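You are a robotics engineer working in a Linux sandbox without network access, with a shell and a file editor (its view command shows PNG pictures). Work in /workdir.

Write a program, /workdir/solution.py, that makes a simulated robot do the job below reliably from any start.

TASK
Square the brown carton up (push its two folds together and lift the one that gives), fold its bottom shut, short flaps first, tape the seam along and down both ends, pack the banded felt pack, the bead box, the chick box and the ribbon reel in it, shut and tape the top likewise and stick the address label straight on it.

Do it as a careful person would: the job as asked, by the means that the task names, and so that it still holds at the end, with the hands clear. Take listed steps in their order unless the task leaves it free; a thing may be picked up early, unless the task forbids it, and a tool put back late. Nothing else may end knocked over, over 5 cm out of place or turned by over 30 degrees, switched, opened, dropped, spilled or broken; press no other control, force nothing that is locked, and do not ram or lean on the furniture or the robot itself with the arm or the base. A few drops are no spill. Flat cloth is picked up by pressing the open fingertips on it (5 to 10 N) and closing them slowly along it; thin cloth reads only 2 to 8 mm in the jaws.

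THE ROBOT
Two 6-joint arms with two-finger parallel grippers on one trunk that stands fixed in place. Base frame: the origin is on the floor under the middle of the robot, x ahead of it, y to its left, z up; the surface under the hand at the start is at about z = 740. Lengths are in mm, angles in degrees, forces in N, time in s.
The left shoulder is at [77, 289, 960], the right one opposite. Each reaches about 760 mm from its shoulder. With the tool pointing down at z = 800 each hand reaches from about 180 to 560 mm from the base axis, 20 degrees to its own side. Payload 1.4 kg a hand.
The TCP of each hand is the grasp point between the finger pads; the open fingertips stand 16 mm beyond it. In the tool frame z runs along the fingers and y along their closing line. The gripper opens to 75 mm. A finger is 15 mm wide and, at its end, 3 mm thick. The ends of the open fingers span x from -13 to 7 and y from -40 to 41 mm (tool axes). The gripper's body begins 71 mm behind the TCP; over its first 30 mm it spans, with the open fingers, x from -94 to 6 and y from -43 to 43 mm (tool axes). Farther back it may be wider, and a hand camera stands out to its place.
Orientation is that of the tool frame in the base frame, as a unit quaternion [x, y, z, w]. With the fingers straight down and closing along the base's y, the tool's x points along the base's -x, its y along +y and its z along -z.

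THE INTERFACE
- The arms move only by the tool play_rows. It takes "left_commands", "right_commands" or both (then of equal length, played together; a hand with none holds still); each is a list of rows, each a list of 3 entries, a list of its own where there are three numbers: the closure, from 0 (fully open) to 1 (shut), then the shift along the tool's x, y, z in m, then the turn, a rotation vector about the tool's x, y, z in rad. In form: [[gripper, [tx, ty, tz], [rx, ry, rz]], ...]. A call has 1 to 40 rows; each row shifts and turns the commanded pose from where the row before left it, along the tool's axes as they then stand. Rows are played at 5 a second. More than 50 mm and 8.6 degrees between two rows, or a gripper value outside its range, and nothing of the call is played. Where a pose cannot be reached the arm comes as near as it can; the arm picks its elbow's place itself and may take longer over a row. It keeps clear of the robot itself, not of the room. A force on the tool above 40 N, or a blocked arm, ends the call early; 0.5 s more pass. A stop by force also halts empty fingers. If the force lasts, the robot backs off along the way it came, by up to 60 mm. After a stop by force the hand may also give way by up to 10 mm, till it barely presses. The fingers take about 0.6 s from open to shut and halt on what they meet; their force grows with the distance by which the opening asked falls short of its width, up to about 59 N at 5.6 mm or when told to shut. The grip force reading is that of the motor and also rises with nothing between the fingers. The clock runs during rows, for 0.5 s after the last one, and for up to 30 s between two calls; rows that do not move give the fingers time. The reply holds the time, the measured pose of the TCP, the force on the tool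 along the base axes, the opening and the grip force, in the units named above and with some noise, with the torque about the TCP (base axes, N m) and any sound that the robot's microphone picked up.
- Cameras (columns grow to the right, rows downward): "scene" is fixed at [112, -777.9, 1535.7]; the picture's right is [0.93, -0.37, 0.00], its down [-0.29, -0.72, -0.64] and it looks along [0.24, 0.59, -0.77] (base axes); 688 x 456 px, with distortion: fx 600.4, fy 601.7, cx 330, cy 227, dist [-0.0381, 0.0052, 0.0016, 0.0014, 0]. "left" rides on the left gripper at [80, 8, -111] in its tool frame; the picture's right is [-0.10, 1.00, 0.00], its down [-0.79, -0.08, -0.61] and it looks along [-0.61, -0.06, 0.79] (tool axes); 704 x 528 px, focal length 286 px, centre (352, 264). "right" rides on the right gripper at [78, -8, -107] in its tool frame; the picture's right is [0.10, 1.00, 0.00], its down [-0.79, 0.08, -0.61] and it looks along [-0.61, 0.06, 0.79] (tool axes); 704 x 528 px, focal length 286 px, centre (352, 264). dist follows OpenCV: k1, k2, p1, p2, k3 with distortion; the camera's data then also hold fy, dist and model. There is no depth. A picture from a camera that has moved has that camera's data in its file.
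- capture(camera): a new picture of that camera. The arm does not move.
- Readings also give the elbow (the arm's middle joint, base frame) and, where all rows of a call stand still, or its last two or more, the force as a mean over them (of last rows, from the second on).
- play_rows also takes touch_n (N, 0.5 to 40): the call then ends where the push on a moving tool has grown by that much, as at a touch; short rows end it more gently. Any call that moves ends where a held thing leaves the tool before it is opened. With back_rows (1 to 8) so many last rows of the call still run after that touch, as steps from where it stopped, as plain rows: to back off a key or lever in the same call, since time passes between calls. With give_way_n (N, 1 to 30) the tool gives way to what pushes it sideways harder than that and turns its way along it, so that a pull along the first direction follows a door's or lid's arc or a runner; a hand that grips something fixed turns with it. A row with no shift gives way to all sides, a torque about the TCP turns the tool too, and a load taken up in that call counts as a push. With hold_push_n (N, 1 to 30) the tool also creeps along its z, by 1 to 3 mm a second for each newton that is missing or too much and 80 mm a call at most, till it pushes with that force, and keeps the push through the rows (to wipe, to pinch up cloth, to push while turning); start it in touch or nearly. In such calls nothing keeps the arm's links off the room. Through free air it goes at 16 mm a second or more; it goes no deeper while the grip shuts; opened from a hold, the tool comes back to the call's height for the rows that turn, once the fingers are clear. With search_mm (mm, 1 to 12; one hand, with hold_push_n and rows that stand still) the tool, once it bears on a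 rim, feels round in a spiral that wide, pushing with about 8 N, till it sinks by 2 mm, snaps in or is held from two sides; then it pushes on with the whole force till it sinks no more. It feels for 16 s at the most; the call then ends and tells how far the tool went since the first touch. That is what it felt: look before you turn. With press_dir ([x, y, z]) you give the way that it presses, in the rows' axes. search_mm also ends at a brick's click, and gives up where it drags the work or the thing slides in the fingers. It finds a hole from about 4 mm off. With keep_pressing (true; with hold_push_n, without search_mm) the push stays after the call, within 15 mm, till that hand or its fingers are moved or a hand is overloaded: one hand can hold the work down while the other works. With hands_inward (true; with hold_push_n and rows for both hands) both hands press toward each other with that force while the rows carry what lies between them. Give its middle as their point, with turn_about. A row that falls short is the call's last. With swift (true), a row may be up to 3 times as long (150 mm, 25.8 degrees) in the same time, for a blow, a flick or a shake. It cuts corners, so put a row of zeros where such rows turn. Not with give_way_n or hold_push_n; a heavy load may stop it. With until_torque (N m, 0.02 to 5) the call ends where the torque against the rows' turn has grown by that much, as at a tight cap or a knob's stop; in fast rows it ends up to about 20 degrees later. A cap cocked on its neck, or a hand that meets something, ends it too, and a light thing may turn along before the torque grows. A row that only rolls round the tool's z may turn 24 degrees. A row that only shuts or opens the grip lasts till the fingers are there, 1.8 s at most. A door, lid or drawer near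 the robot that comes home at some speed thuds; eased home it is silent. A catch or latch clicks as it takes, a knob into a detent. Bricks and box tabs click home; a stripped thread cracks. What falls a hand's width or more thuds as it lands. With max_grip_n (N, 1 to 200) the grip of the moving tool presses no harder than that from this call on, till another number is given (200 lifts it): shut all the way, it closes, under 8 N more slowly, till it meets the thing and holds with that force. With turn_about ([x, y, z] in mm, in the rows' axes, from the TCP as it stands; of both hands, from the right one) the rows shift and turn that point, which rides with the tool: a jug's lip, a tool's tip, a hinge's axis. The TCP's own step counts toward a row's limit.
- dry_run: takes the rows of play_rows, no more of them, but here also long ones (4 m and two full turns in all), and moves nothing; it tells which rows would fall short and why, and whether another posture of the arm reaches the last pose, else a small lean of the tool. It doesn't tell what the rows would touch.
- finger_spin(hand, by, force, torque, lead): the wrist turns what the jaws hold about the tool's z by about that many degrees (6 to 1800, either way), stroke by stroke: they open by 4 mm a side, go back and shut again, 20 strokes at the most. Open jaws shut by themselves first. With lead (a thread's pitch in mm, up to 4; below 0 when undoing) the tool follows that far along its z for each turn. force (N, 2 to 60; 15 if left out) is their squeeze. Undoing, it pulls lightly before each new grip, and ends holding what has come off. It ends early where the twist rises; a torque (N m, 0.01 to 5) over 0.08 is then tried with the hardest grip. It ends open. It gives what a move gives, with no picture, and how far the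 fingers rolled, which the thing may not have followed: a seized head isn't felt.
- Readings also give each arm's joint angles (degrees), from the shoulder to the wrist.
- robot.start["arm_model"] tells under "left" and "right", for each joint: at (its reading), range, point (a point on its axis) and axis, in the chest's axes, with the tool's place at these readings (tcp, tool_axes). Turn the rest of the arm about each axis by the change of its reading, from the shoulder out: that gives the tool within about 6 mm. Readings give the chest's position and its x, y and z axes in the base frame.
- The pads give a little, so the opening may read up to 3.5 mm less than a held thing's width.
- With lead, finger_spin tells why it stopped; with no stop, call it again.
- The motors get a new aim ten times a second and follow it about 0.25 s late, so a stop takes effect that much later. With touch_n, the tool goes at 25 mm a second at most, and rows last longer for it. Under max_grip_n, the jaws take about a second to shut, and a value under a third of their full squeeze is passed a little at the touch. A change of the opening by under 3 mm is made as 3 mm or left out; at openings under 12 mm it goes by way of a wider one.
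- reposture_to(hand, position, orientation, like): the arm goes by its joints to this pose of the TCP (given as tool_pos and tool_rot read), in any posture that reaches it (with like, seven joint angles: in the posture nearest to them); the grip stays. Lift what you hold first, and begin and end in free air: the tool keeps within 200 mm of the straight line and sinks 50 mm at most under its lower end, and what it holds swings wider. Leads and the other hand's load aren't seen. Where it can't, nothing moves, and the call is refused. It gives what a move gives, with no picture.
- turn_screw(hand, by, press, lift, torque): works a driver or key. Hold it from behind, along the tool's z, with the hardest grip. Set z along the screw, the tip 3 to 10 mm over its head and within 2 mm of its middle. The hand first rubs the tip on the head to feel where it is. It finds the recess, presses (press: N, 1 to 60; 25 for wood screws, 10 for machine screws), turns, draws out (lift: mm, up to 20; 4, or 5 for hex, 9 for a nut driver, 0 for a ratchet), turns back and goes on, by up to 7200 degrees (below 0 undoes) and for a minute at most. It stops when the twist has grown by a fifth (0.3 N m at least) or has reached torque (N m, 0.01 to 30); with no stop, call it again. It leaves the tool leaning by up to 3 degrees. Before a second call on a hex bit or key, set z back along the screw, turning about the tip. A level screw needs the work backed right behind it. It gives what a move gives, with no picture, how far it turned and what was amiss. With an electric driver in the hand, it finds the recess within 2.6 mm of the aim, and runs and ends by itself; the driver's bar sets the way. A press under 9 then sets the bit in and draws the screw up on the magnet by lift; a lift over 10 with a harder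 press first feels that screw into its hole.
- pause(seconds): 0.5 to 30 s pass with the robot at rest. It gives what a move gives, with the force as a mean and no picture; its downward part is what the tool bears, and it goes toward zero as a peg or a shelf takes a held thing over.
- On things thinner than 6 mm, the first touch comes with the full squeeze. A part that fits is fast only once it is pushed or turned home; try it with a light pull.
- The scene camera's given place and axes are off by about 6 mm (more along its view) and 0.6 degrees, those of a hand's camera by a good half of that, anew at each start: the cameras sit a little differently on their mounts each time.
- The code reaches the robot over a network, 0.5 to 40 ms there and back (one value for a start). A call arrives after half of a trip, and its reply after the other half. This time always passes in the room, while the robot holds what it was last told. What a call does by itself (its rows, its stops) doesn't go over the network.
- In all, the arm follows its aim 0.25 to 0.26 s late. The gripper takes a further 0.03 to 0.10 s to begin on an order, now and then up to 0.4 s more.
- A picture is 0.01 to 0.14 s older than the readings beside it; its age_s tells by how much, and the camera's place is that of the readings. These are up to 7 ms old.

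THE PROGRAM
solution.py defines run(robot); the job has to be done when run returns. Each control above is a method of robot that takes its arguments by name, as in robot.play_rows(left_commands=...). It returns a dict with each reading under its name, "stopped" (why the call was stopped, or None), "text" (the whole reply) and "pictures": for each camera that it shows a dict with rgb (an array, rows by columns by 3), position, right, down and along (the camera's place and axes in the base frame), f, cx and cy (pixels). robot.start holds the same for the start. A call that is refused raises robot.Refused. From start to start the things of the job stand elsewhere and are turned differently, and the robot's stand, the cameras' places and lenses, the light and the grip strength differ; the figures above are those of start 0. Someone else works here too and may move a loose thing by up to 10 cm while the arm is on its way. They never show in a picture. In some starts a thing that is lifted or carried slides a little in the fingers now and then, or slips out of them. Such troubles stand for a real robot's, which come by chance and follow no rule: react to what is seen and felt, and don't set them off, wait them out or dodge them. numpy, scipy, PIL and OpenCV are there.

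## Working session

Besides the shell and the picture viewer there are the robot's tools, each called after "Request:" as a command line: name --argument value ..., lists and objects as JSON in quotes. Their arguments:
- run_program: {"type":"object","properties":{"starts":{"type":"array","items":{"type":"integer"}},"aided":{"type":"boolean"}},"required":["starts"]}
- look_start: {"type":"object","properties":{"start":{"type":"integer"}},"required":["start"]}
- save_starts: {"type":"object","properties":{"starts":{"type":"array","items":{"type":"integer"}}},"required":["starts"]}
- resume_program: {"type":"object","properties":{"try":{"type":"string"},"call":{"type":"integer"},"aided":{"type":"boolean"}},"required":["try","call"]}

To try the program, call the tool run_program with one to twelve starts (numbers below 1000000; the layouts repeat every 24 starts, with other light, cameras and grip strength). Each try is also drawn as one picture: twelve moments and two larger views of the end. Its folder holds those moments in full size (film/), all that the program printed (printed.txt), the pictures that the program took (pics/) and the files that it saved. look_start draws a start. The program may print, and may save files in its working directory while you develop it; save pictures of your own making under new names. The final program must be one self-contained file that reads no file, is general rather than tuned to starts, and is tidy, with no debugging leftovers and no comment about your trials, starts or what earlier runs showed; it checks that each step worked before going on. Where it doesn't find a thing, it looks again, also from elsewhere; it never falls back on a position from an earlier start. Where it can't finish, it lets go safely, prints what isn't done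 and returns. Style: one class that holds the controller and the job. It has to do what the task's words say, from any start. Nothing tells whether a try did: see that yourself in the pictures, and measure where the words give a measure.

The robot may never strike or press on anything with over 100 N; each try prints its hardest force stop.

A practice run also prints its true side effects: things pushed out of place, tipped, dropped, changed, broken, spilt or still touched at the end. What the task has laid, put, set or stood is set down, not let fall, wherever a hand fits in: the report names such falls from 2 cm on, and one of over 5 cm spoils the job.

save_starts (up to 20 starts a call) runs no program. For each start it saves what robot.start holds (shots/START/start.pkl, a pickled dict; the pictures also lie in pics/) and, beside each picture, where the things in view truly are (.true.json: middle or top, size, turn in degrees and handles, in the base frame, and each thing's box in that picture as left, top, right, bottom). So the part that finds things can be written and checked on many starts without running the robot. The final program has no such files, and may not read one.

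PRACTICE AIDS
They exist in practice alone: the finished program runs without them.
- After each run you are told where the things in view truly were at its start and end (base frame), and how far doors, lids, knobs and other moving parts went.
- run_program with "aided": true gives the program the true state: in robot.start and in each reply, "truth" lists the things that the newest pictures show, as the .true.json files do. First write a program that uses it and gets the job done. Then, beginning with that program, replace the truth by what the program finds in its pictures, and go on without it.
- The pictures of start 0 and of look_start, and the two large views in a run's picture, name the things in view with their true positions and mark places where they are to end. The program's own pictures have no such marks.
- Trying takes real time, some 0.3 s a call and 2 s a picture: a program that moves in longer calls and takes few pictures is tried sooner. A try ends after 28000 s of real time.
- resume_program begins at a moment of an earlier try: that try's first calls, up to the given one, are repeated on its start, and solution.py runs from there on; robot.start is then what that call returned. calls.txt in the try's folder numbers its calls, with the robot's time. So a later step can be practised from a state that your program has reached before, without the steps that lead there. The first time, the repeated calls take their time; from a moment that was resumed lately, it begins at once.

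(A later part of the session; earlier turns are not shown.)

View /workdir/v/o.png

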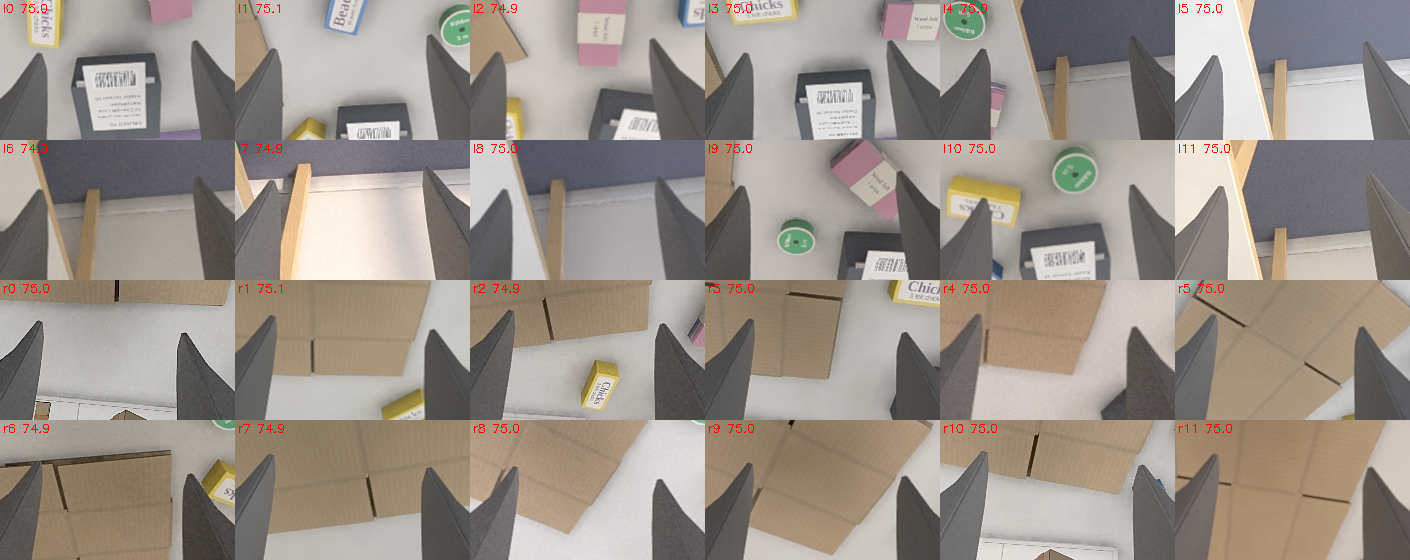

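```bash
cd /workdir
cat > solution.py <<'E'
import sys; sys.path.insert(0,'/workdir')
from x3 import *
@guarded
def run(robot):
    g=Dev(robot,CAL1,at=(81,203)); g.snap('left','a0'); g.snap('scene','a1')
    for w in(62,54,48,42):
        print(w,g.jaws('left',w,max_grip_n=20),g.reading['left_grip_force'],f0(g.reading['left_tool_pos'])); g.snap('left','b%d'%w); print(g.T['banded felt pack']['centre'])
E
./fk.sh
```

```text
  !! 204  {'heard': None}
  !! 205  {'heard': None}
62 any 0.2 [299 248 767]
[288.0, 242.0, 750.0]
54 any 0.2 [299 248 767]
[288.0, 242.0, 750.0]
48 any 0.2 [299 248 767]
[288.0, 242.0, 750.0]
42 any 0.2 [299 248 767]
[288.0, 242.0, 750.0]
```

Request:
resume_program --try "081_start1" --call 203 --aided true

```text
start 1: the program ran to its end; ended at 415 s after 10 calls; force stops 0; side effects: post felt is still touched; picture: runs/082_start1/film.png
truly, at the start (base frame, mm): brown carton middle [433.0, -105.0, 742.0], turned -90.0 degrees; banded felt pack middle [288.0, 242.0, 753.0], turned 80.0 degrees; brown carton inside top [391.0, -105.0, 818.0], turned -90.0 degrees; bead box middle [372.0, 131.0, 754.0], turned 160.0 degrees; chick box middle [629.0, 25.0, 757.0], turned 136.0 degrees; ribbon reel middle [415.0, 279.0, 752.0], turned 103.0 degrees; address label middle [588.0, 155.0, 815.0], turned -90.0 degrees; brown carton left bottom flap middle [351.0, -70.0, 748.0], turned to 0.0 degrees (shut 90.0, open 0.0); brown carton front bottom flap middle [347.0, -105.0, 742.0], turned to 0.0 degrees (shut 90.0, open 0.0); brown carton left wall middle [433.0, -70.0, 748.0], turned to 2.0 degrees (shut 90.0, open 0.0); brown carton back bottom flap middle [347.0, -255.0, 751.0], turned to 0.0 degrees (shut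 90.0, open 0.0); brown carton back wall middle [433.0, -255.0, 751.0], turned to 178.0 degrees (shut 90.0, open 0.0); brown carton right bottom flap middle [351.0, -290.0, 744.0], turned to -0.0 degrees (shut 90.0, open 0.0); brown carton left top flap middle [515.0, -70.0, 748.0], turned to 0.0 degrees (shut 90.0, open 0.0); brown carton front top flap middle [519.0, -105.0, 742.0], turned to 0.0 degrees (shut 90.0, open 0.0); brown carton right wall middle [433.0, -290.0, 744.0], turned to 2.0 degrees (shut 90.0, open 0.0)
truly, at the end (base frame, mm): banded felt pack middle [294.0, 239.0, 750.0], turned 80.0 degrees; bead box middle [353.0, 180.0, 754.0], turned -180.0 degrees; chick box middle [454.0, 165.0, 757.0], turned 174.0 degrees; ribbon reel middle [415.0, 279.0, 752.0], turned 103.0 degrees; address label middle [588.0, 155.0, 815.0], turned -90.0 degrees; brown carton right wall middle [297.0, 67.0, 790.0], turned to 90.0 degrees (shut 90.0, open 0.0); brown carton right top flap middle [297.0, 66.0, 872.0], turned to 0.0 degrees (shut 90.0, open 0.0); brown carton back wall middle [426.0, 26.0, 790.0], turned to 90.0 degrees (shut 90.0, open 0.0); brown carton back top flap middle [426.0, 26.0, 876.0], turned to 0.7 degrees (shut 90.0, open 0.0); brown carton front top flap middle [306.0, -69.0, 876.0], turned to 0.8 degrees (shut 90.0, open 0.0); label feeder middle [614.0, 155.0, 777.0], turned -90.0 degrees; red tape gun middle [473.0, -536.0, 769.0], turned 35.0 degrees; brown carton left top flap middle [435.0, -109.0, 872.0], turned to 1.4 degrees (shut 90.0, open 0.0); brown carton left wall middle [435.0, -109.0, 790.0], turned to 90.0 degrees (shut 90.0, open 0.0)
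truly, parts that move: brown carton left bottom flap turns from 90 (shut) to 0 (open) degrees: 0 at the start, 0 to 89.9 on the way, 89.9 at the end; brown carton front bottom flap turns from 90 (shut) to 0 (open) degrees: 0 at the start, 0 to 0 on the way, 0 at the end; brown carton left wall turns from 90 (shut) to 0 (open) degrees: 2 at the start, 2 to 90 on the way, 90 at the end; brown carton back bottom flap turns from 90 (shut) to 0 (open) degrees: 0 at the start, 0 to 0 on the way, 0 at the end; brown carton back wall turns from 90 (shut) to 0 (open) degrees: 178 at the start, 90 to 178 on the way, 90 at the end; brown carton right bottom flap turns from 90 (shut) to 0 (open) degrees: -0 at the start, -0 to -0 on the way, -0 at the end; brown carton left top flap turns from 90 (shut) to 0 (open) degrees: 0 at the start, 0 to 1.4 on the way, 1.4 at the end; brown carton front top flap turns from 90 (shut) to 0 (open) degrees: 0 at the start, 0 to 0.8 on the way, 0.8 at the end
```

```bash
cd /workdir; cd $(./last.sh); cat log.txt; cd /workdir; r=$(./last.sh); python3 tile.py o 3 1 $r/a0.png:100,0,600,400 $r/b54.png:100,0,600,400 $r/b42.png:100,0,600,400
```

```text
62 61.0 0.4 [296 248 774]
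[290.0, 240.0, 750.0]
54 54.4 0.1 [294 248 774]
[292.0, 240.0, 750.0]
48 48.5 3.9 [293 248 774]
[293.0, 239.0, 749.0]
42 42.9 3.0 [293 247 774]
[294.0, 239.0, 750.0]
```

View /workdir/v/o.png

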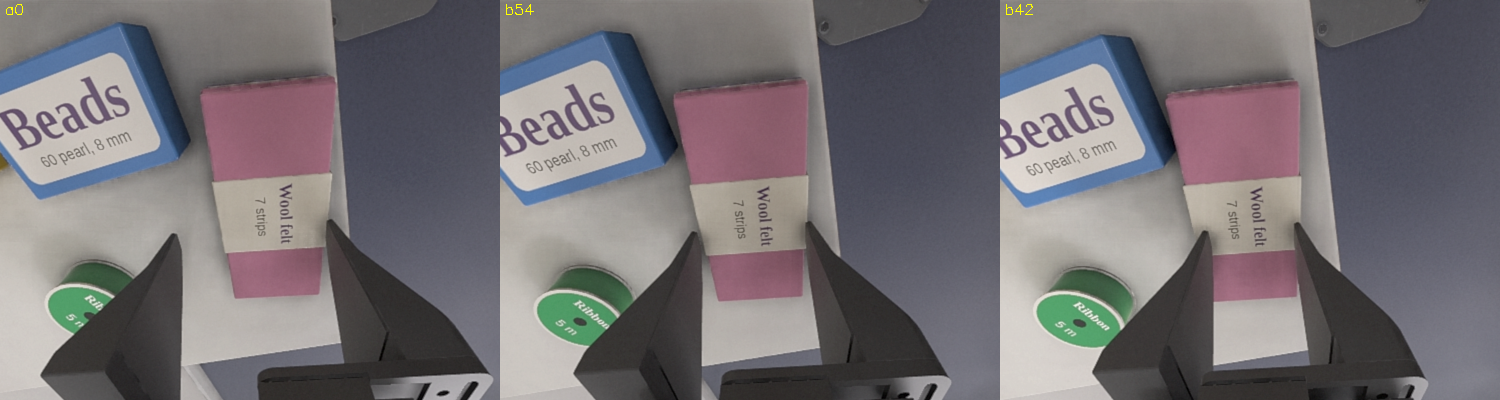

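```bash
cd /workdir
cat > /tmp/c2.py <<'E'
import pickle,numpy as np,cv2
H=np.zeros((100,360))
gains=[]
for k in range(24):
    s=pickle.load(open('/workdir/shots/%d/start.pkl'%k,'rb'))
    for h in('left','right'):
        f=cv2.GaussianBlur(s['pictures'][h]['rgb'].astype(np.float32),(0,0),1.0)
        v=f.max(2); sat=1-f.min(2)/(v+1); m=(v>np.percentile(v,60))&(sat<.2)&(v<250); w=np.median(f[m],0); gains.append(w)
        hsv=cv2.cvtColor(f/w,cv2.COLOR_RGB2HSV); ok=hsv[...,2]>.15
        H+=np.histogram2d(hsv[...,1][ok],hsv[...,0][ok],bins=(100,360),range=((0,1),(0,360)))[0]
print(np.array(gains).round().astype(int).tolist())
im=np.clip(np.log1p(H)/np.log(20000)*255,0,255).astype(np.uint8)[::-1]; im=cv2.applyColorMap(cv2.resize(im,(1440,500),interpolation=0),cv2.COLORMAP_TURBO)
for x in range(0,360,20): cv2.putText(im,str(x),(x*4,12),0,.4,(255,255,255),1); cv2.line(im,(x*4,0),(x*4,500),(90,90,90),1)
for y in range(1,10): cv2.putText(im,'%.1f'%(y/10),(330,500-y*50),0,.4,(255,255,255),1); cv2.line(im,(0,500-y*50),(1440,500-y*50),(90,90,90),1)
cv2.imwrite('/workdir/v/o.png',im)
E
python3 /tmp/c2.py; ls runs/004_start0/*.png | head -40
```

```text
[[161, 156, 151], [160, 158, 154], [173, 167, 162], [164, 163, 158], [180, 171, 164], [155, 150, 146], [154, 152, 149], [151, 147, 143], [134, 129, 124], [182, 167, 159], [213, 211, 210], [177, 177, 176], [149, 140, 127], [140, 133, 124], [170, 161, 155], [141, 139, 131], [170, 167, 170], [192, 185, 185], [155, 147, 140], [168, 160, 154], [162, 152, 144], [178, 173, 168], [204, 190, 173], [170, 155, 144], [141, 135, 127], [171, 164, 156], [151, 141, 131], [141, 130, 119], [159, 156, 159], [152, 152, 154], [170, 162, 158], [166, 155, 144], [151, 147, 142], [157, 152, 145], [155, 153, 151], [178, 175, 163], [175, 164, 156], [177,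 161, 150], [173, 169, 166], [174, 167, 160], [164, 152, 139], [148, 146, 142], [154, 146, 140], [149, 137, 128], [148, 143, 142], [139, 136, 135], [125, 119, 116], [162, 156, 150]]
runs/004_start0/b0.png
runs/004_start0/c0.png
runs/004_start0/c1.png
runs/004_start0/c2.png
runs/004_start0/film.png
runs/004_start0/g0.png
runs/004_start0/g1.png
runs/004_start0/g2.png
runs/004_start0/g3.png
runs/004_start0/g4.png
runs/004_start0/g5.png
runs/004_start0/g6.png
runs/004_start0/l0.png
runs/004_start0/l1.png
```

View /workdir/v/o.png

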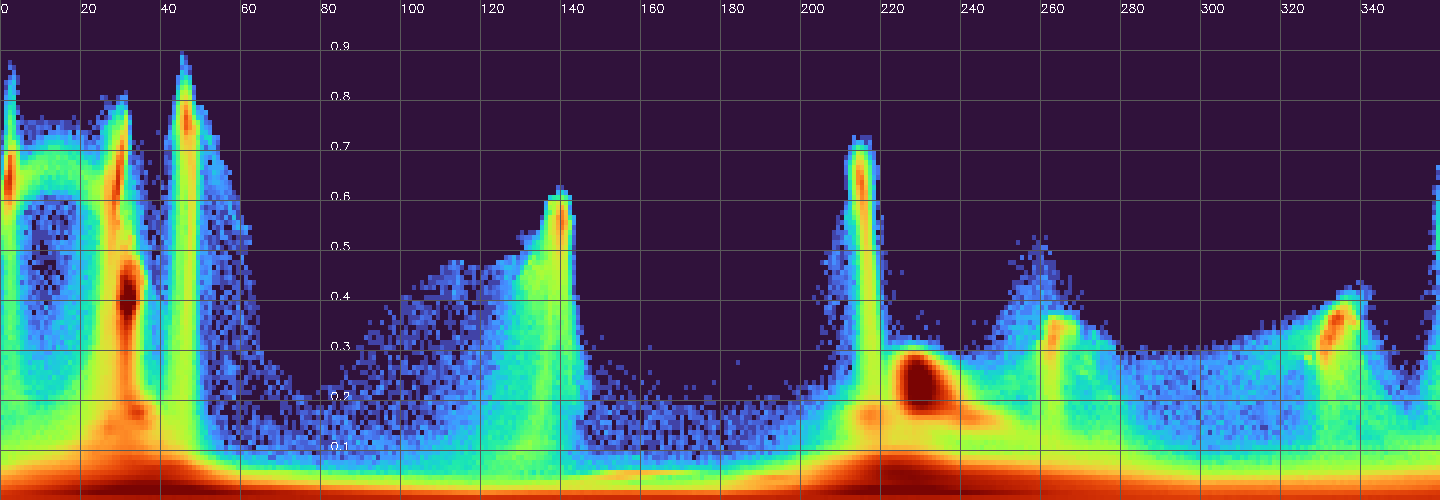

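```bash
cd /workdir; r=runs/004_start0; ls $r/*.png | wc -l; python3 tile.py o 3 0.75 $r/l0.png $r/l1.png $r/l2.png $r/g0.png $r/g2.png $r/g4.png 2>&1 | tail -n 2; python3 - <<'E'
import json,glob
for k in(2,3,10):
  for j in glob.glob('/workdir/shots/%d/pics/*.true.json'%k):
    for t in json.load(open(j))['things']:
        if 'label' in t['name']: print(k,{a:b for a,b in t.items() if a!='box'})
E
```

```text
14
[ WARN:0@0.034] global loadsave.cpp:275 findDecoder imread_('runs/004_start0/l2.png'): can't open/read file: check file path/integrity
missing runs/004_start0/l2.png
2 {'name': 'address label', 'centre': [555.0, 149.0, 815.0], 'size': [76.0, 114.0, 0.0], 'yaw': -106.0, 'tilt': 0, 'foot_top_z': [814.0, 816.0]}
2 {'name': 'label feeder', 'centre': [580.0, 141.0, 777.0], 'size': [120.0, 118.0, 75.0], 'yaw': -106.0, 'tilt': 0, 'foot_top_z': [740.0, 815.0]}
2 {'name': 'address label', 'centre': [555.0, 149.0, 815.0], 'size': [76.0, 114.0, 0.0], 'yaw': -106.0, 'tilt': 0, 'foot_top_z': [814.0, 816.0]}
2 {'name': 'label feeder', 'centre': [580.0, 141.0, 777.0], 'size': [120.0, 118.0, 75.0], 'yaw': -106.0, 'tilt': 0, 'foot_top_z': [740.0, 815.0]}
2 {'name': 'address label', 'centre': [555.0, 149.0, 815.0], 'size': [76.0, 114.0, 0.0], 'yaw': -106.0, 'tilt': 0, 'foot_top_z': [814.0, 816.0]}
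2 {'name': 'label feeder', 'centre': [580.0, 141.0, 777.0], 'size': [120.0, 118.0, 75.0], 'yaw': -106.0, 'tilt': 0, 'foot_top_z': [740.0, 815.0]}
3 {'name': 'address label', 'centre': [488.0, 55.0, 815.0], 'size': [76.0, 114.0, 0.0], 'yaw': -90.0, 'tilt': 0, 'foot_top_z': [814.0, 816.0]}
3 {'name': 'label feeder', 'centre': [514.0, 55.0, 777.0], 'size': [120.0, 118.0, 75.0], 'yaw': -90.0, 'tilt': 0, 'foot_top_z': [740.0, 815.0]}
3 {'name': 'address label', 'centre': [488.0, 55.0, 815.0], 'size': [76.0, 114.0, 0.0], 'yaw': -90.0, 'tilt': 0, 'foot_top_z': [814.0, 816.0]}
3 {'name': 'label feeder', 'centre': [514.0, 55.0, 777.0], 'size': [120.0, 118.0, 75.0], 'yaw': -90.0, 'tilt': 0, 'foot_top_z': [740.0, 815.0]}
3 {'name': 'address label', 'centre': [488.0, 55.0, 815.0], 'size': [76.0, 114.0, 0.0], 'yaw': -90.0, 'tilt': 0, 'foot_top_z': [814.0, 816.0]}
3 {'name': 'label feeder', 'centre': [514.0, 55.0, 777.0], 'size': [120.0, 118.0, 75.0], 'yaw': -90.0, 'tilt': 0, 'foot_top_z': [740.0, 815.0]}
10 {'name': 'address label', 'centre': [488.0, 5.0, 815.0], 'size': [76.0, 114.0, 0.0], 'yaw': -90.0, 'tilt': 0, 'foot_top_z': [814.0, 816.0]}
10 {'name': 'label feeder', 'centre': [514.0, 5.0, 777.0], 'size': [120.0, 118.0, 75.0], 'yaw': -90.0, 'tilt': 0, 'foot_top_z': [740.0, 815.0]}
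10 {'name': 'address label', 'centre': [488.0, 5.0, 815.0], 'size': [76.0, 114.0, 0.0], 'yaw': -90.0, 'tilt': 0, 'foot_top_z': [814.0, 816.0]}
10 {'name': 'label feeder', 'centre': [514.0, 5.0, 777.0], 'size': [120.0, 118.0, 75.0], 'yaw': -90.0, 'tilt': 0, 'foot_top_z': [740.0, 815.0]}
10 {'name': 'address label', 'centre': [488.0, 5.0, 815.0], 'size': [76.0, 114.0, 0.0], 'yaw': -90.0, 'tilt': 0, 'foot_top_z': [814.0, 816.0]}
10 {'name': 'label feeder', 'centre': [514.0, 5.0, 777.0], 'size': [120.0, 118.0, 75.0], 'yaw': -90.0, 'tilt': 0, 'foot_top_z': [740.0, 815.0]}
```

View /workdir/v/o.png

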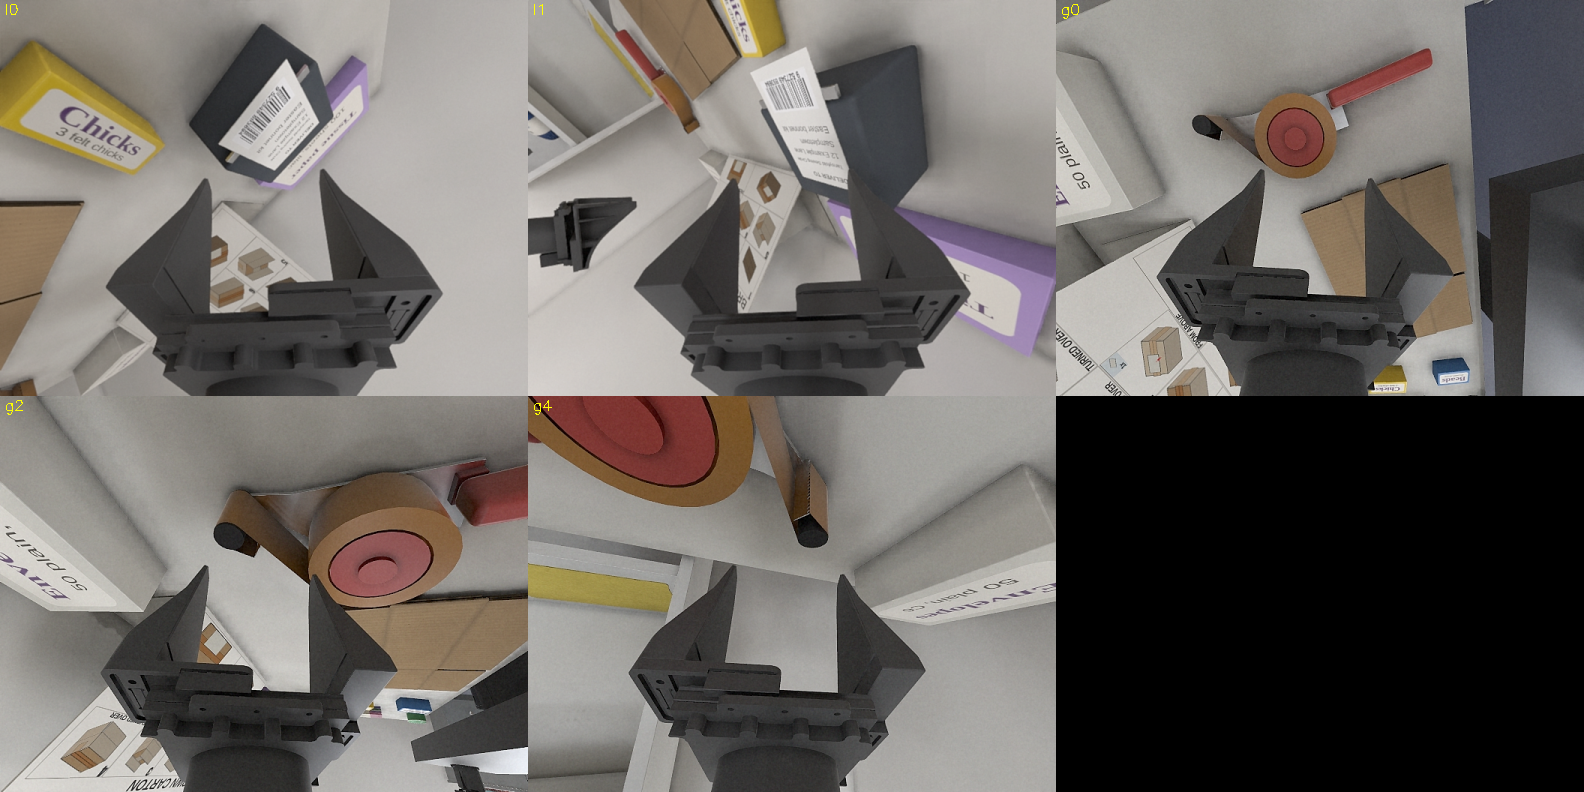

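```bash
cd /workdir; cat > src/28_sight.py <<'E'


# What the things look like: hue and saturation from and to, and the most brightness beside the table's.
COLOURS = {"carton": (22, 40, 0.27, 0.62, 2), "gun": (-10, 12, 0.42, 1, 2), "feeder": (200, 225, 0.09, 0.32, 0.62),
           "felt pack": (312, 348, 0.2, 0.6, 2), "bead box": (205, 222, 0.4, 1, 2), "chick box": (40, 60, 0.5, 1, 2),
           "ribbon reel": (115, 160, 0.3, 1, 2)}
FEEDER = vec(59, 60, 37.5)


def placed(blocks, centre, axes):
    return [(centre + axes @ middle, axes @ own, half) for middle, own, half in blocks]


def disc(centre, radius, half_height):
    return [(centre, turn(Z, deg), vec(1.017 * radius * cos(15), 1.017 * radius * sin(15), half_height)) for deg in range(0, 180, 30)]


def panels(skew, upper, lower):
    """Blocks for the walls and flaps of a carton, about its middle; the flaps' angles come in the order of FLAPS."""
    across, blocks = heading(90 - skew), []
    for (axis, sign), up, down in zip(FLAPS.values(), upper, lower):
        out = sign * (np.cross(across, Z), Y)[axis]
        middle = sign * (HALF_LENGTH * X, HALF_WIDTH * across)[axis] + out * CARD / 2
        half, height = ((HALF_WIDTH, SHORT_CREASE), (HALF_LENGTH, HALF_HEIGHT))[axis]
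        blocks.append((middle, frame(Z, out), vec(CARD / 2, half, height)))
        for end, deg in ((1, up), (-1, down)):
            way = end * cos(deg) * Z - sin(deg) * out
            blocks.append((middle + end * height * Z + way * FLAP / 2, frame(way, cos(deg) * out + end * sin(deg) * Z),
                           vec(CARD / 2, half - 3.3, FLAP / 2)))
    return blocks


def looks(name):
    """Blocks for the coloured parts of a thing that keeps its shape, about the point that tells its place."""
    if name == "gun":
        return disc(ROLL + 22 * Z, 36, 3) + [(vec(-228, 32, 0), np.eye(3), vec(68, 10, 16))]
    if name == "flat":
        return placed(panels(88, [0] * 4, [0] * 4), HALF_WIDTH * heading(2) @ np.array([X, Z, -Y]) + CARD * Z, turn(X, 90))
    half = GOODS.get(name, FEEDER)
    return disc(0 * Z, half[0] - 2, half[2] - 1) if half[0] == half[1] else [(0 * Z, np.eye(3), half)]


def ray_gaps(origins, directions, blocks):
    """The angle (rad) by which each ray misses the blocks; it is negative for a ray that hits."""
    middle, axes, half = (np.array(part) for part in zip(*blocks))
    start = origins @ axes - middle[:, None] @ axes
    way, half = directions @ axes, half[:, None]
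    one, two = [1, 2, 0], [2, 0, 1]
    beyond = np.abs(np.cross(start, way)) - half[..., one] * np.abs(way[..., two]) - half[..., two] * np.abs(way[..., one])
    return ((beyond / np.sqrt(1.0001 - way ** 2)).max(-1) / np.maximum(-(start * way).sum(-1), 80)).min(0)


class View:
    """A picture of a hand's camera, with the joint readings at which it was taken."""

    def __init__(self, hand, q, picture, white):
        self.hand, self.q, self.focal, self.middle = hand, q, picture["f"], vec(picture["cx"], picture["cy"])
        position, tool = forward(hand, q)[:2]
        self.mount = tool.T @ (picture["position"] - position), tool.T @ np.column_stack([picture[k] for k in ("right", "down", "along")])
        self.rgb = np.float32(picture["rgb"] / white)
        self.hue, self.saturation, self.value = cv2.split(cv2.cvtColor(cv2.GaussianBlur(self.rgb, (0, 0), 1.1), cv2.COLOR_RGB2HSV))

    def camera(self, error):
        """The camera's true place and axes, given the errors of the joints, of the arm's base and of the mount."""
        position, tool = forward(self.hand, self.q + error[:6])[:2]
        twist = Rotation.from_rotvec(error[12:], degrees=True).as_matrix()
        return position + error[6:9] + tool @ (self.mount[0] + error[9:12]), tool @ twist @ self.mount[1]

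    def pixels(self, points, error):
        origin, axes = self.camera(error)
        local = (points - origin) @ axes
        return self.middle + self.focal * local[..., :2] / np.maximum(local[..., 2:], 1)

    def mask(self, colour):
        first, last, pale, strong, bright = COLOURS[colour]
        mask = ((self.hue - first) % 360 < last - first) & (pale < self.saturation) & (self.saturation < strong)
        return cv2.morphologyEx(np.uint8(mask & (0.07 < self.value) & (self.value < bright)), cv2.MORPH_OPEN, np.ones((3, 3)))

    def hidden(self):
        """Where the picture shows the robot's dark parts."""
        return np.uint8((self.value < 0.52) & (self.saturation < 0.14))

    @staticmethod
    def sample(image, pixels):
        pixels = np.float32(pixels)
        return cv2.remap(np.float32(image), pixels[..., 0], pixels[..., 1], cv2.INTER_LINEAR, borderValue=(np.nan,) * 3)

    def outline(self, colour):
        """Rays, in the camera's axes, to the edge of what has a colour, where nothing dark lies beyond."""
        mask = self.mask(colour)
        contours = [c[:, 0] for c in cv2.findContours(mask, cv2.RETR_EXTERNAL, cv2.CHAIN_APPROX_NONE)[0] if len(c) > 24]
        if not contours:
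            return np.zeros((0, 3))
        points = np.vstack([c[::3] for c in contours])
        tangent = np.vstack([(np.roll(c, -3, 0) - np.roll(c, 3, 0))[::3] for c in contours]) + 1e-6
        out = unit(tangent[:, ::-1] * vec(-1, 1))
        across = points[:, None] + out[:, None] * np.arange(-3, 4.1, 0.5)[:, None]
        colours = self.sample(self.rgb, across)
        step = colours[:, :2].mean(1) - colours[:, -2:].mean(1)
        inside = ((colours - colours[:, -2:].mean(1, keepdims=True)) * step[:, None]).sum(-1) / ((step ** 2).sum(-1)[:, None] + 1e-6)
        points = points + out * (np.clip(inside, 0, 1).sum(1, keepdims=True) / 2 - 3.25)
        good = (self.sample(self.value, across)[:, -1] > 0.5) & (np.linalg.norm(step, axis=1) > 0.15)
        return unit(np.column_stack([(points[good] - self.middle) / self.focal, np.ones(good.sum())]))
E
python3 - <<'E'
p='/workdir/src/30_control.py'; s=open(p).read()
s=s.replace('''        self.joint_error = {hand: np.zeros(6) for hand in SIDE}
        self.base_error = {hand: np.zeros(3) for hand in SIDE}
        self.mount_error = {hand: np.zeros(6) for hand in SIDE}
''','''        self.calibration = {hand: np.zeros(15) for hand in SIDE}
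        self.error = dict(self.calibration)
        self.white = {}
''')
s=s.replace("self.joint_error[hand]","self.error[hand][:6]").replace("self.base_error[hand]","self.error[hand][6:9]")
open(p,'w').write(s)
p='/workdir/dev.py'; s=open(p).read()
s=s.replace("for h,c in (cal or {}).items(): s.joint_error[h],s.base_error[h],s.mount_error[h]=c","for h,c in (cal or {}).items(): s.error[h]=s.calibration[h]=np.concatenate(c) if len(c)==3 else c")
open(p,'w').write(s)
E
grep -n "joint_error\|base_error\|mount_error" src/*.py x3.py dev.py
cat > /tmp/c3.py <<'E'
import sys; sys.path.insert(0,'/workdir')
from dev import *
for b in looks('flat'): print(f1(b[0]),f1(np.abs(b[1])@b[2]))
# fingertips over all starts
for h in SIDE:
  out=[]
  for k in range(24):
    s=pickle.load(open('/workdir/shots/%d/start.pkl'%k,'rb')); im=s['pictures'][h]['rgb']; 
    p,R=np.array(s[h+'_tool_pos']),Rotation.from_quat(s[h+'_tool_rot']).as_matrix(); pic=s['pictures'][h]
    out.append(np.r_[R.T@(pic['position']-p),R.T@pic['along']*100,R.T@pic['right']*100])
  print(h,f1(np.mean(out,0)),f1(np.std(out,0)))
E
python3 /tmp/c3.py
```

```text
[185.0 -0.0 4.4] [75.0 44.9 4.4]
[185.0 -82.9 4.4] [71.7 38.0 4.3]
[185.0 82.9 4.4] [71.7 38.0 4.3]
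[-35.1 0.0 7.9] [75.0 44.9 4.4]
[-35.1 -82.9 7.9] [71.7 38.0 4.3]
[-35.1 82.9 7.9] [71.7 38.0 4.3]
[149.9 0.0 10.5] [110.0 48.0 1.8]
[149.9 -86.0 10.5] [106.7 38.0 1.8]
[149.9 86.0 10.5] [106.7 38.0 1.8]
[0.0 -0.0 1.8] [110.0 48.0 1.8]
[0.0 -86.0 1.8] [106.7 38.0 1.8]
[0.0 86.0 1.7] [106.7 38.0 1.8]
left [80.4 7.9 -111.2 -60.9 -5.9 79.1 -9.8 99.5 -0.1] [0.6 0.7 0.7 0.1 0.1 0.1 0.1 0.0 0.1]
right [80.3 -7.9 -111.1 -60.9 5.9 79.1 9.7 99.5 -0.0] [0.8 0.6 0.7 0.1 0.1 0.1 0.1 0.0 0.1]
```

```bash
cd /workdir; cat > /tmp/design.py <<'E'
import sys; sys.path.insert(0,'/workdir')
from dev import *
g=Dev(None,None,at=1); rng=np.random.default_rng(1)
blocks=g.surroundings()+[(A(500,0,780),np.eye(3),A(450,900,45)),(A(800,-250,885),np.eye(3),A(190,330,145))]
GM=np.zeros((528,704),np.uint8)
cv2.fillPoly(GM,[np.array([(270,215),(288,222),(280,350),(405,350),(410,220),(432,218),(490,290),(560,320),(600,380),(540,470),(470,528),(220,528),(125,380),(150,320),(225,270)])],1); GM=cv2.dilate(GM,np.ones((15,15)))>0
sig=np.r_[[2.5]*6,[10]*3,1,1,1.2,[.35]*3]
def ring(c,yaw):
    P=[];N=[]
    for n,a,b in((X,185,124),(-X,185,124),(Y,124,185),(-Y,124,185)):
        for t in np.linspace(-.9,.9,7): P.append(n*a+np.cross(Z,n)*t*b); N.append(n)
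    R=turn(Z,yaw); return A(*c,745)+np.array(P)@R.T,np.array(N)@R.T
rings=[ring((440,-260),-90),ring((340,-200),-80),ring((500,-380),-100)]
for h in SIDE:
    v=View(h,g.angles(h),g.reading['pictures'][h],A(160,160,160))
    # work poses
    pl=np.vstack([rng.uniform((300,-220,750),(520,20,900),(3000,3)),rng.uniform(*(((220,-50,750),(560,300,780)) if h=='left' else ((250,-600,750),(520,-400,790))),(1500,3))])
    at=ATTITUDES[ATTITUDES[:,2,2]<-cos(50)]; Q=inverse(h,pl,at[rng.integers(len(at),size=len(pl))]); Q=Q[margin(Q)>8][::6][:150]
    J=np.concatenate([np.radians(g.jacobian(h,Q,TIP))*1000,np.broadcast_to(np.eye(3),(len(Q),3,3)),np.zeros((len(Q),6,3))],1); Wt=np.einsum('nik,njk->ij',J,J)/len(Q); Wt[:6,:6]+=np.eye(6)*2
    C=rng.uniform(LOWEST+10,HIGHEST-10,(150000,6)); C[:,0]=rng.uniform(-35,70,len(C)); p,R=forward(h,C)[:2]
    C=C[(R[:,2,2]<-.45)&(p[:,2]>860)&(p[:,2]<1120)&(p[:,0]>170)&(p[:,1]*SIDE[h]>-120)]
    C=C[(g.clearance(h,C,blocks,75)>45)&(g.arms_gap(h,C,PARKED)>90)]; cand=[]
    for q in C:
        v.q=q; I=[]
        for P,N in rings:
            u=v.pixels(P,np.zeros(15)); ok=(u>8).all(1)&(u<A(696,520)).all(1); ok[ok]=~GM[u[ok,1].astype(int),u[ok,0].astype(int)]
            if ok.mean()<.45 or np.mean(np.linalg.norm(P-v.camera(np.zeros(15))[0],axis=1))>720: break
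            t=unit(v.pixels(P+np.cross(Z,N),np.zeros(15))-u); n=t[:,::-1]*A(1,-1)
            Jv=np.array([((v.pixels(P,e*1e-2)-u)*n).sum(1)[ok]*100 for e in np.eye(15)]).T
            S=np.eye(ok.sum())*.8**2+Jv[:,9:]@np.diag([1,1,1,.04,.04,.04])@Jv[:,9:].T
            I.append(Jv.T@np.linalg.solve(S,Jv))
        else: cand.append((q,np.mean(I,0)))
    print(h,len(Q),len(C),len(cand))
    I=np.array([c[1] for c in cand]); I0=np.diag(1/sig**2); sel=[]
    crit=lambda H:np.einsum('...ij,ji->...',np.linalg.inv(H),Wt)
    for n in range(8): sel.append(crit(I0+I[sel].sum(0)+I).argmin()); 
    for it in range(3):
        for n in range(8): sel[n]=crit(I0+I[sel[:n]+sel[n+1:]].sum(0)+I).argmin()
    print('rms',np.sqrt(crit(I0+I[sel].sum(0))),f2(np.sqrt(np.diag(np.linalg.inv(I0+I[sel].sum(0))))))
    for i in sorted(sel,key=lambda i:cand[i][0][5]): q=cand[i][0]; v.q=q; c,Cm=v.camera(np.zeros(15)); print(tuple(int(round(a)) for a in q),'cam',f0(c),f2(Cm[:,2]),'tcp',f0(forward(h,q)[0]))
E
OMP_NUM_THREADS=1 python3 /tmp/design.py
```

```text
left 150 7166 713
rms 1.79805115605191 [0.15 0.28 0.33 0.33 0.11 0.33 1.37 1.29 2.05 0.60 0.73 0.86 0.11 0.11 0.30]
(19, 42, 73, 66, 29, -67) cam [439 176 902] [-0.15 -0.98 0.12] tcp [417 41 915]
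(54, 3, 145, -30, 89, -58) cam [324 121 933] [0.02 -0.99 -0.13] tcp [331 -15 912]
(54, 3, 145, -30, 89, -58) cam [324 121 933] [0.02 -0.99 -0.13] tcp [331 -15 912]
(64, 52, 45, 68, 112, -41) cam [333 -29 1042] [0.18 -0.63 -0.76] tcp [360 -111 936]
(64, 52, 45, 68, 112, -41) cam [333 -29 1042] [0.18 -0.63 -0.76] tcp [360 -111 936]
(34, 55, 43, 69, 61, 64) cam [359 -48 1058] [0.49 -0.24 -0.84] tcp [423 -83 941]
(-1, 15, 124, 69, 34, 72) cam [313 196 1082] [-0.21 -0.35 -0.91] tcp [284 144 958]
(61, -17, 158, -18, 107, 91) cam [105 10 966] [0.96 -0.04 -0.28] tcp [236 -0 926]
right 150 6366 991
rms 1.7025334927273983 [0.16 0.21 0.33 0.34 0.10 0.34 0.92 1.12 1.52 0.60 0.73 0.85 0.10 0.11 0.30]
(46, 53, 57, 69, 132, -106) cam [515 -14 1057] [-0.07 -0.23 -0.97] tcp [509 -47 924]
(7, -29, 165, -7, 106, -88) cam [254 -411 1000] [0.65 0.46 -0.61] tcp [345 -351 915]
(-31, 19, 101, 67, 43, -85) cam [309 -503 939] [0.50 0.86 -0.08] tcp [378 -385 924]
(66, 26, 109, 77, 138, -83) cam [310 -43 1058] [-0.04 -0.53 -0.84] tcp [308 -118 942]
(-17, -76, 139, 64, 86, -39) cam [43 -379 1032] [0.97 0.21 -0.12] tcp [177 -352 1013]
(26, 42, 64, 75, 99, 43) cam [344 -83 1009] [0.64 -0.23 -0.73] tcp [429 -115 905]
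(-22, 34, 97, 63, 44, 80) cam [437 -318 1046] [-0.02 0.18 -0.98] tcp [434 -289 911]
(64, -5, 123, 42, 126, 89) cam [128 -4 975] [0.93 -0.28 -0.24] tcp [256 -41 939]
```

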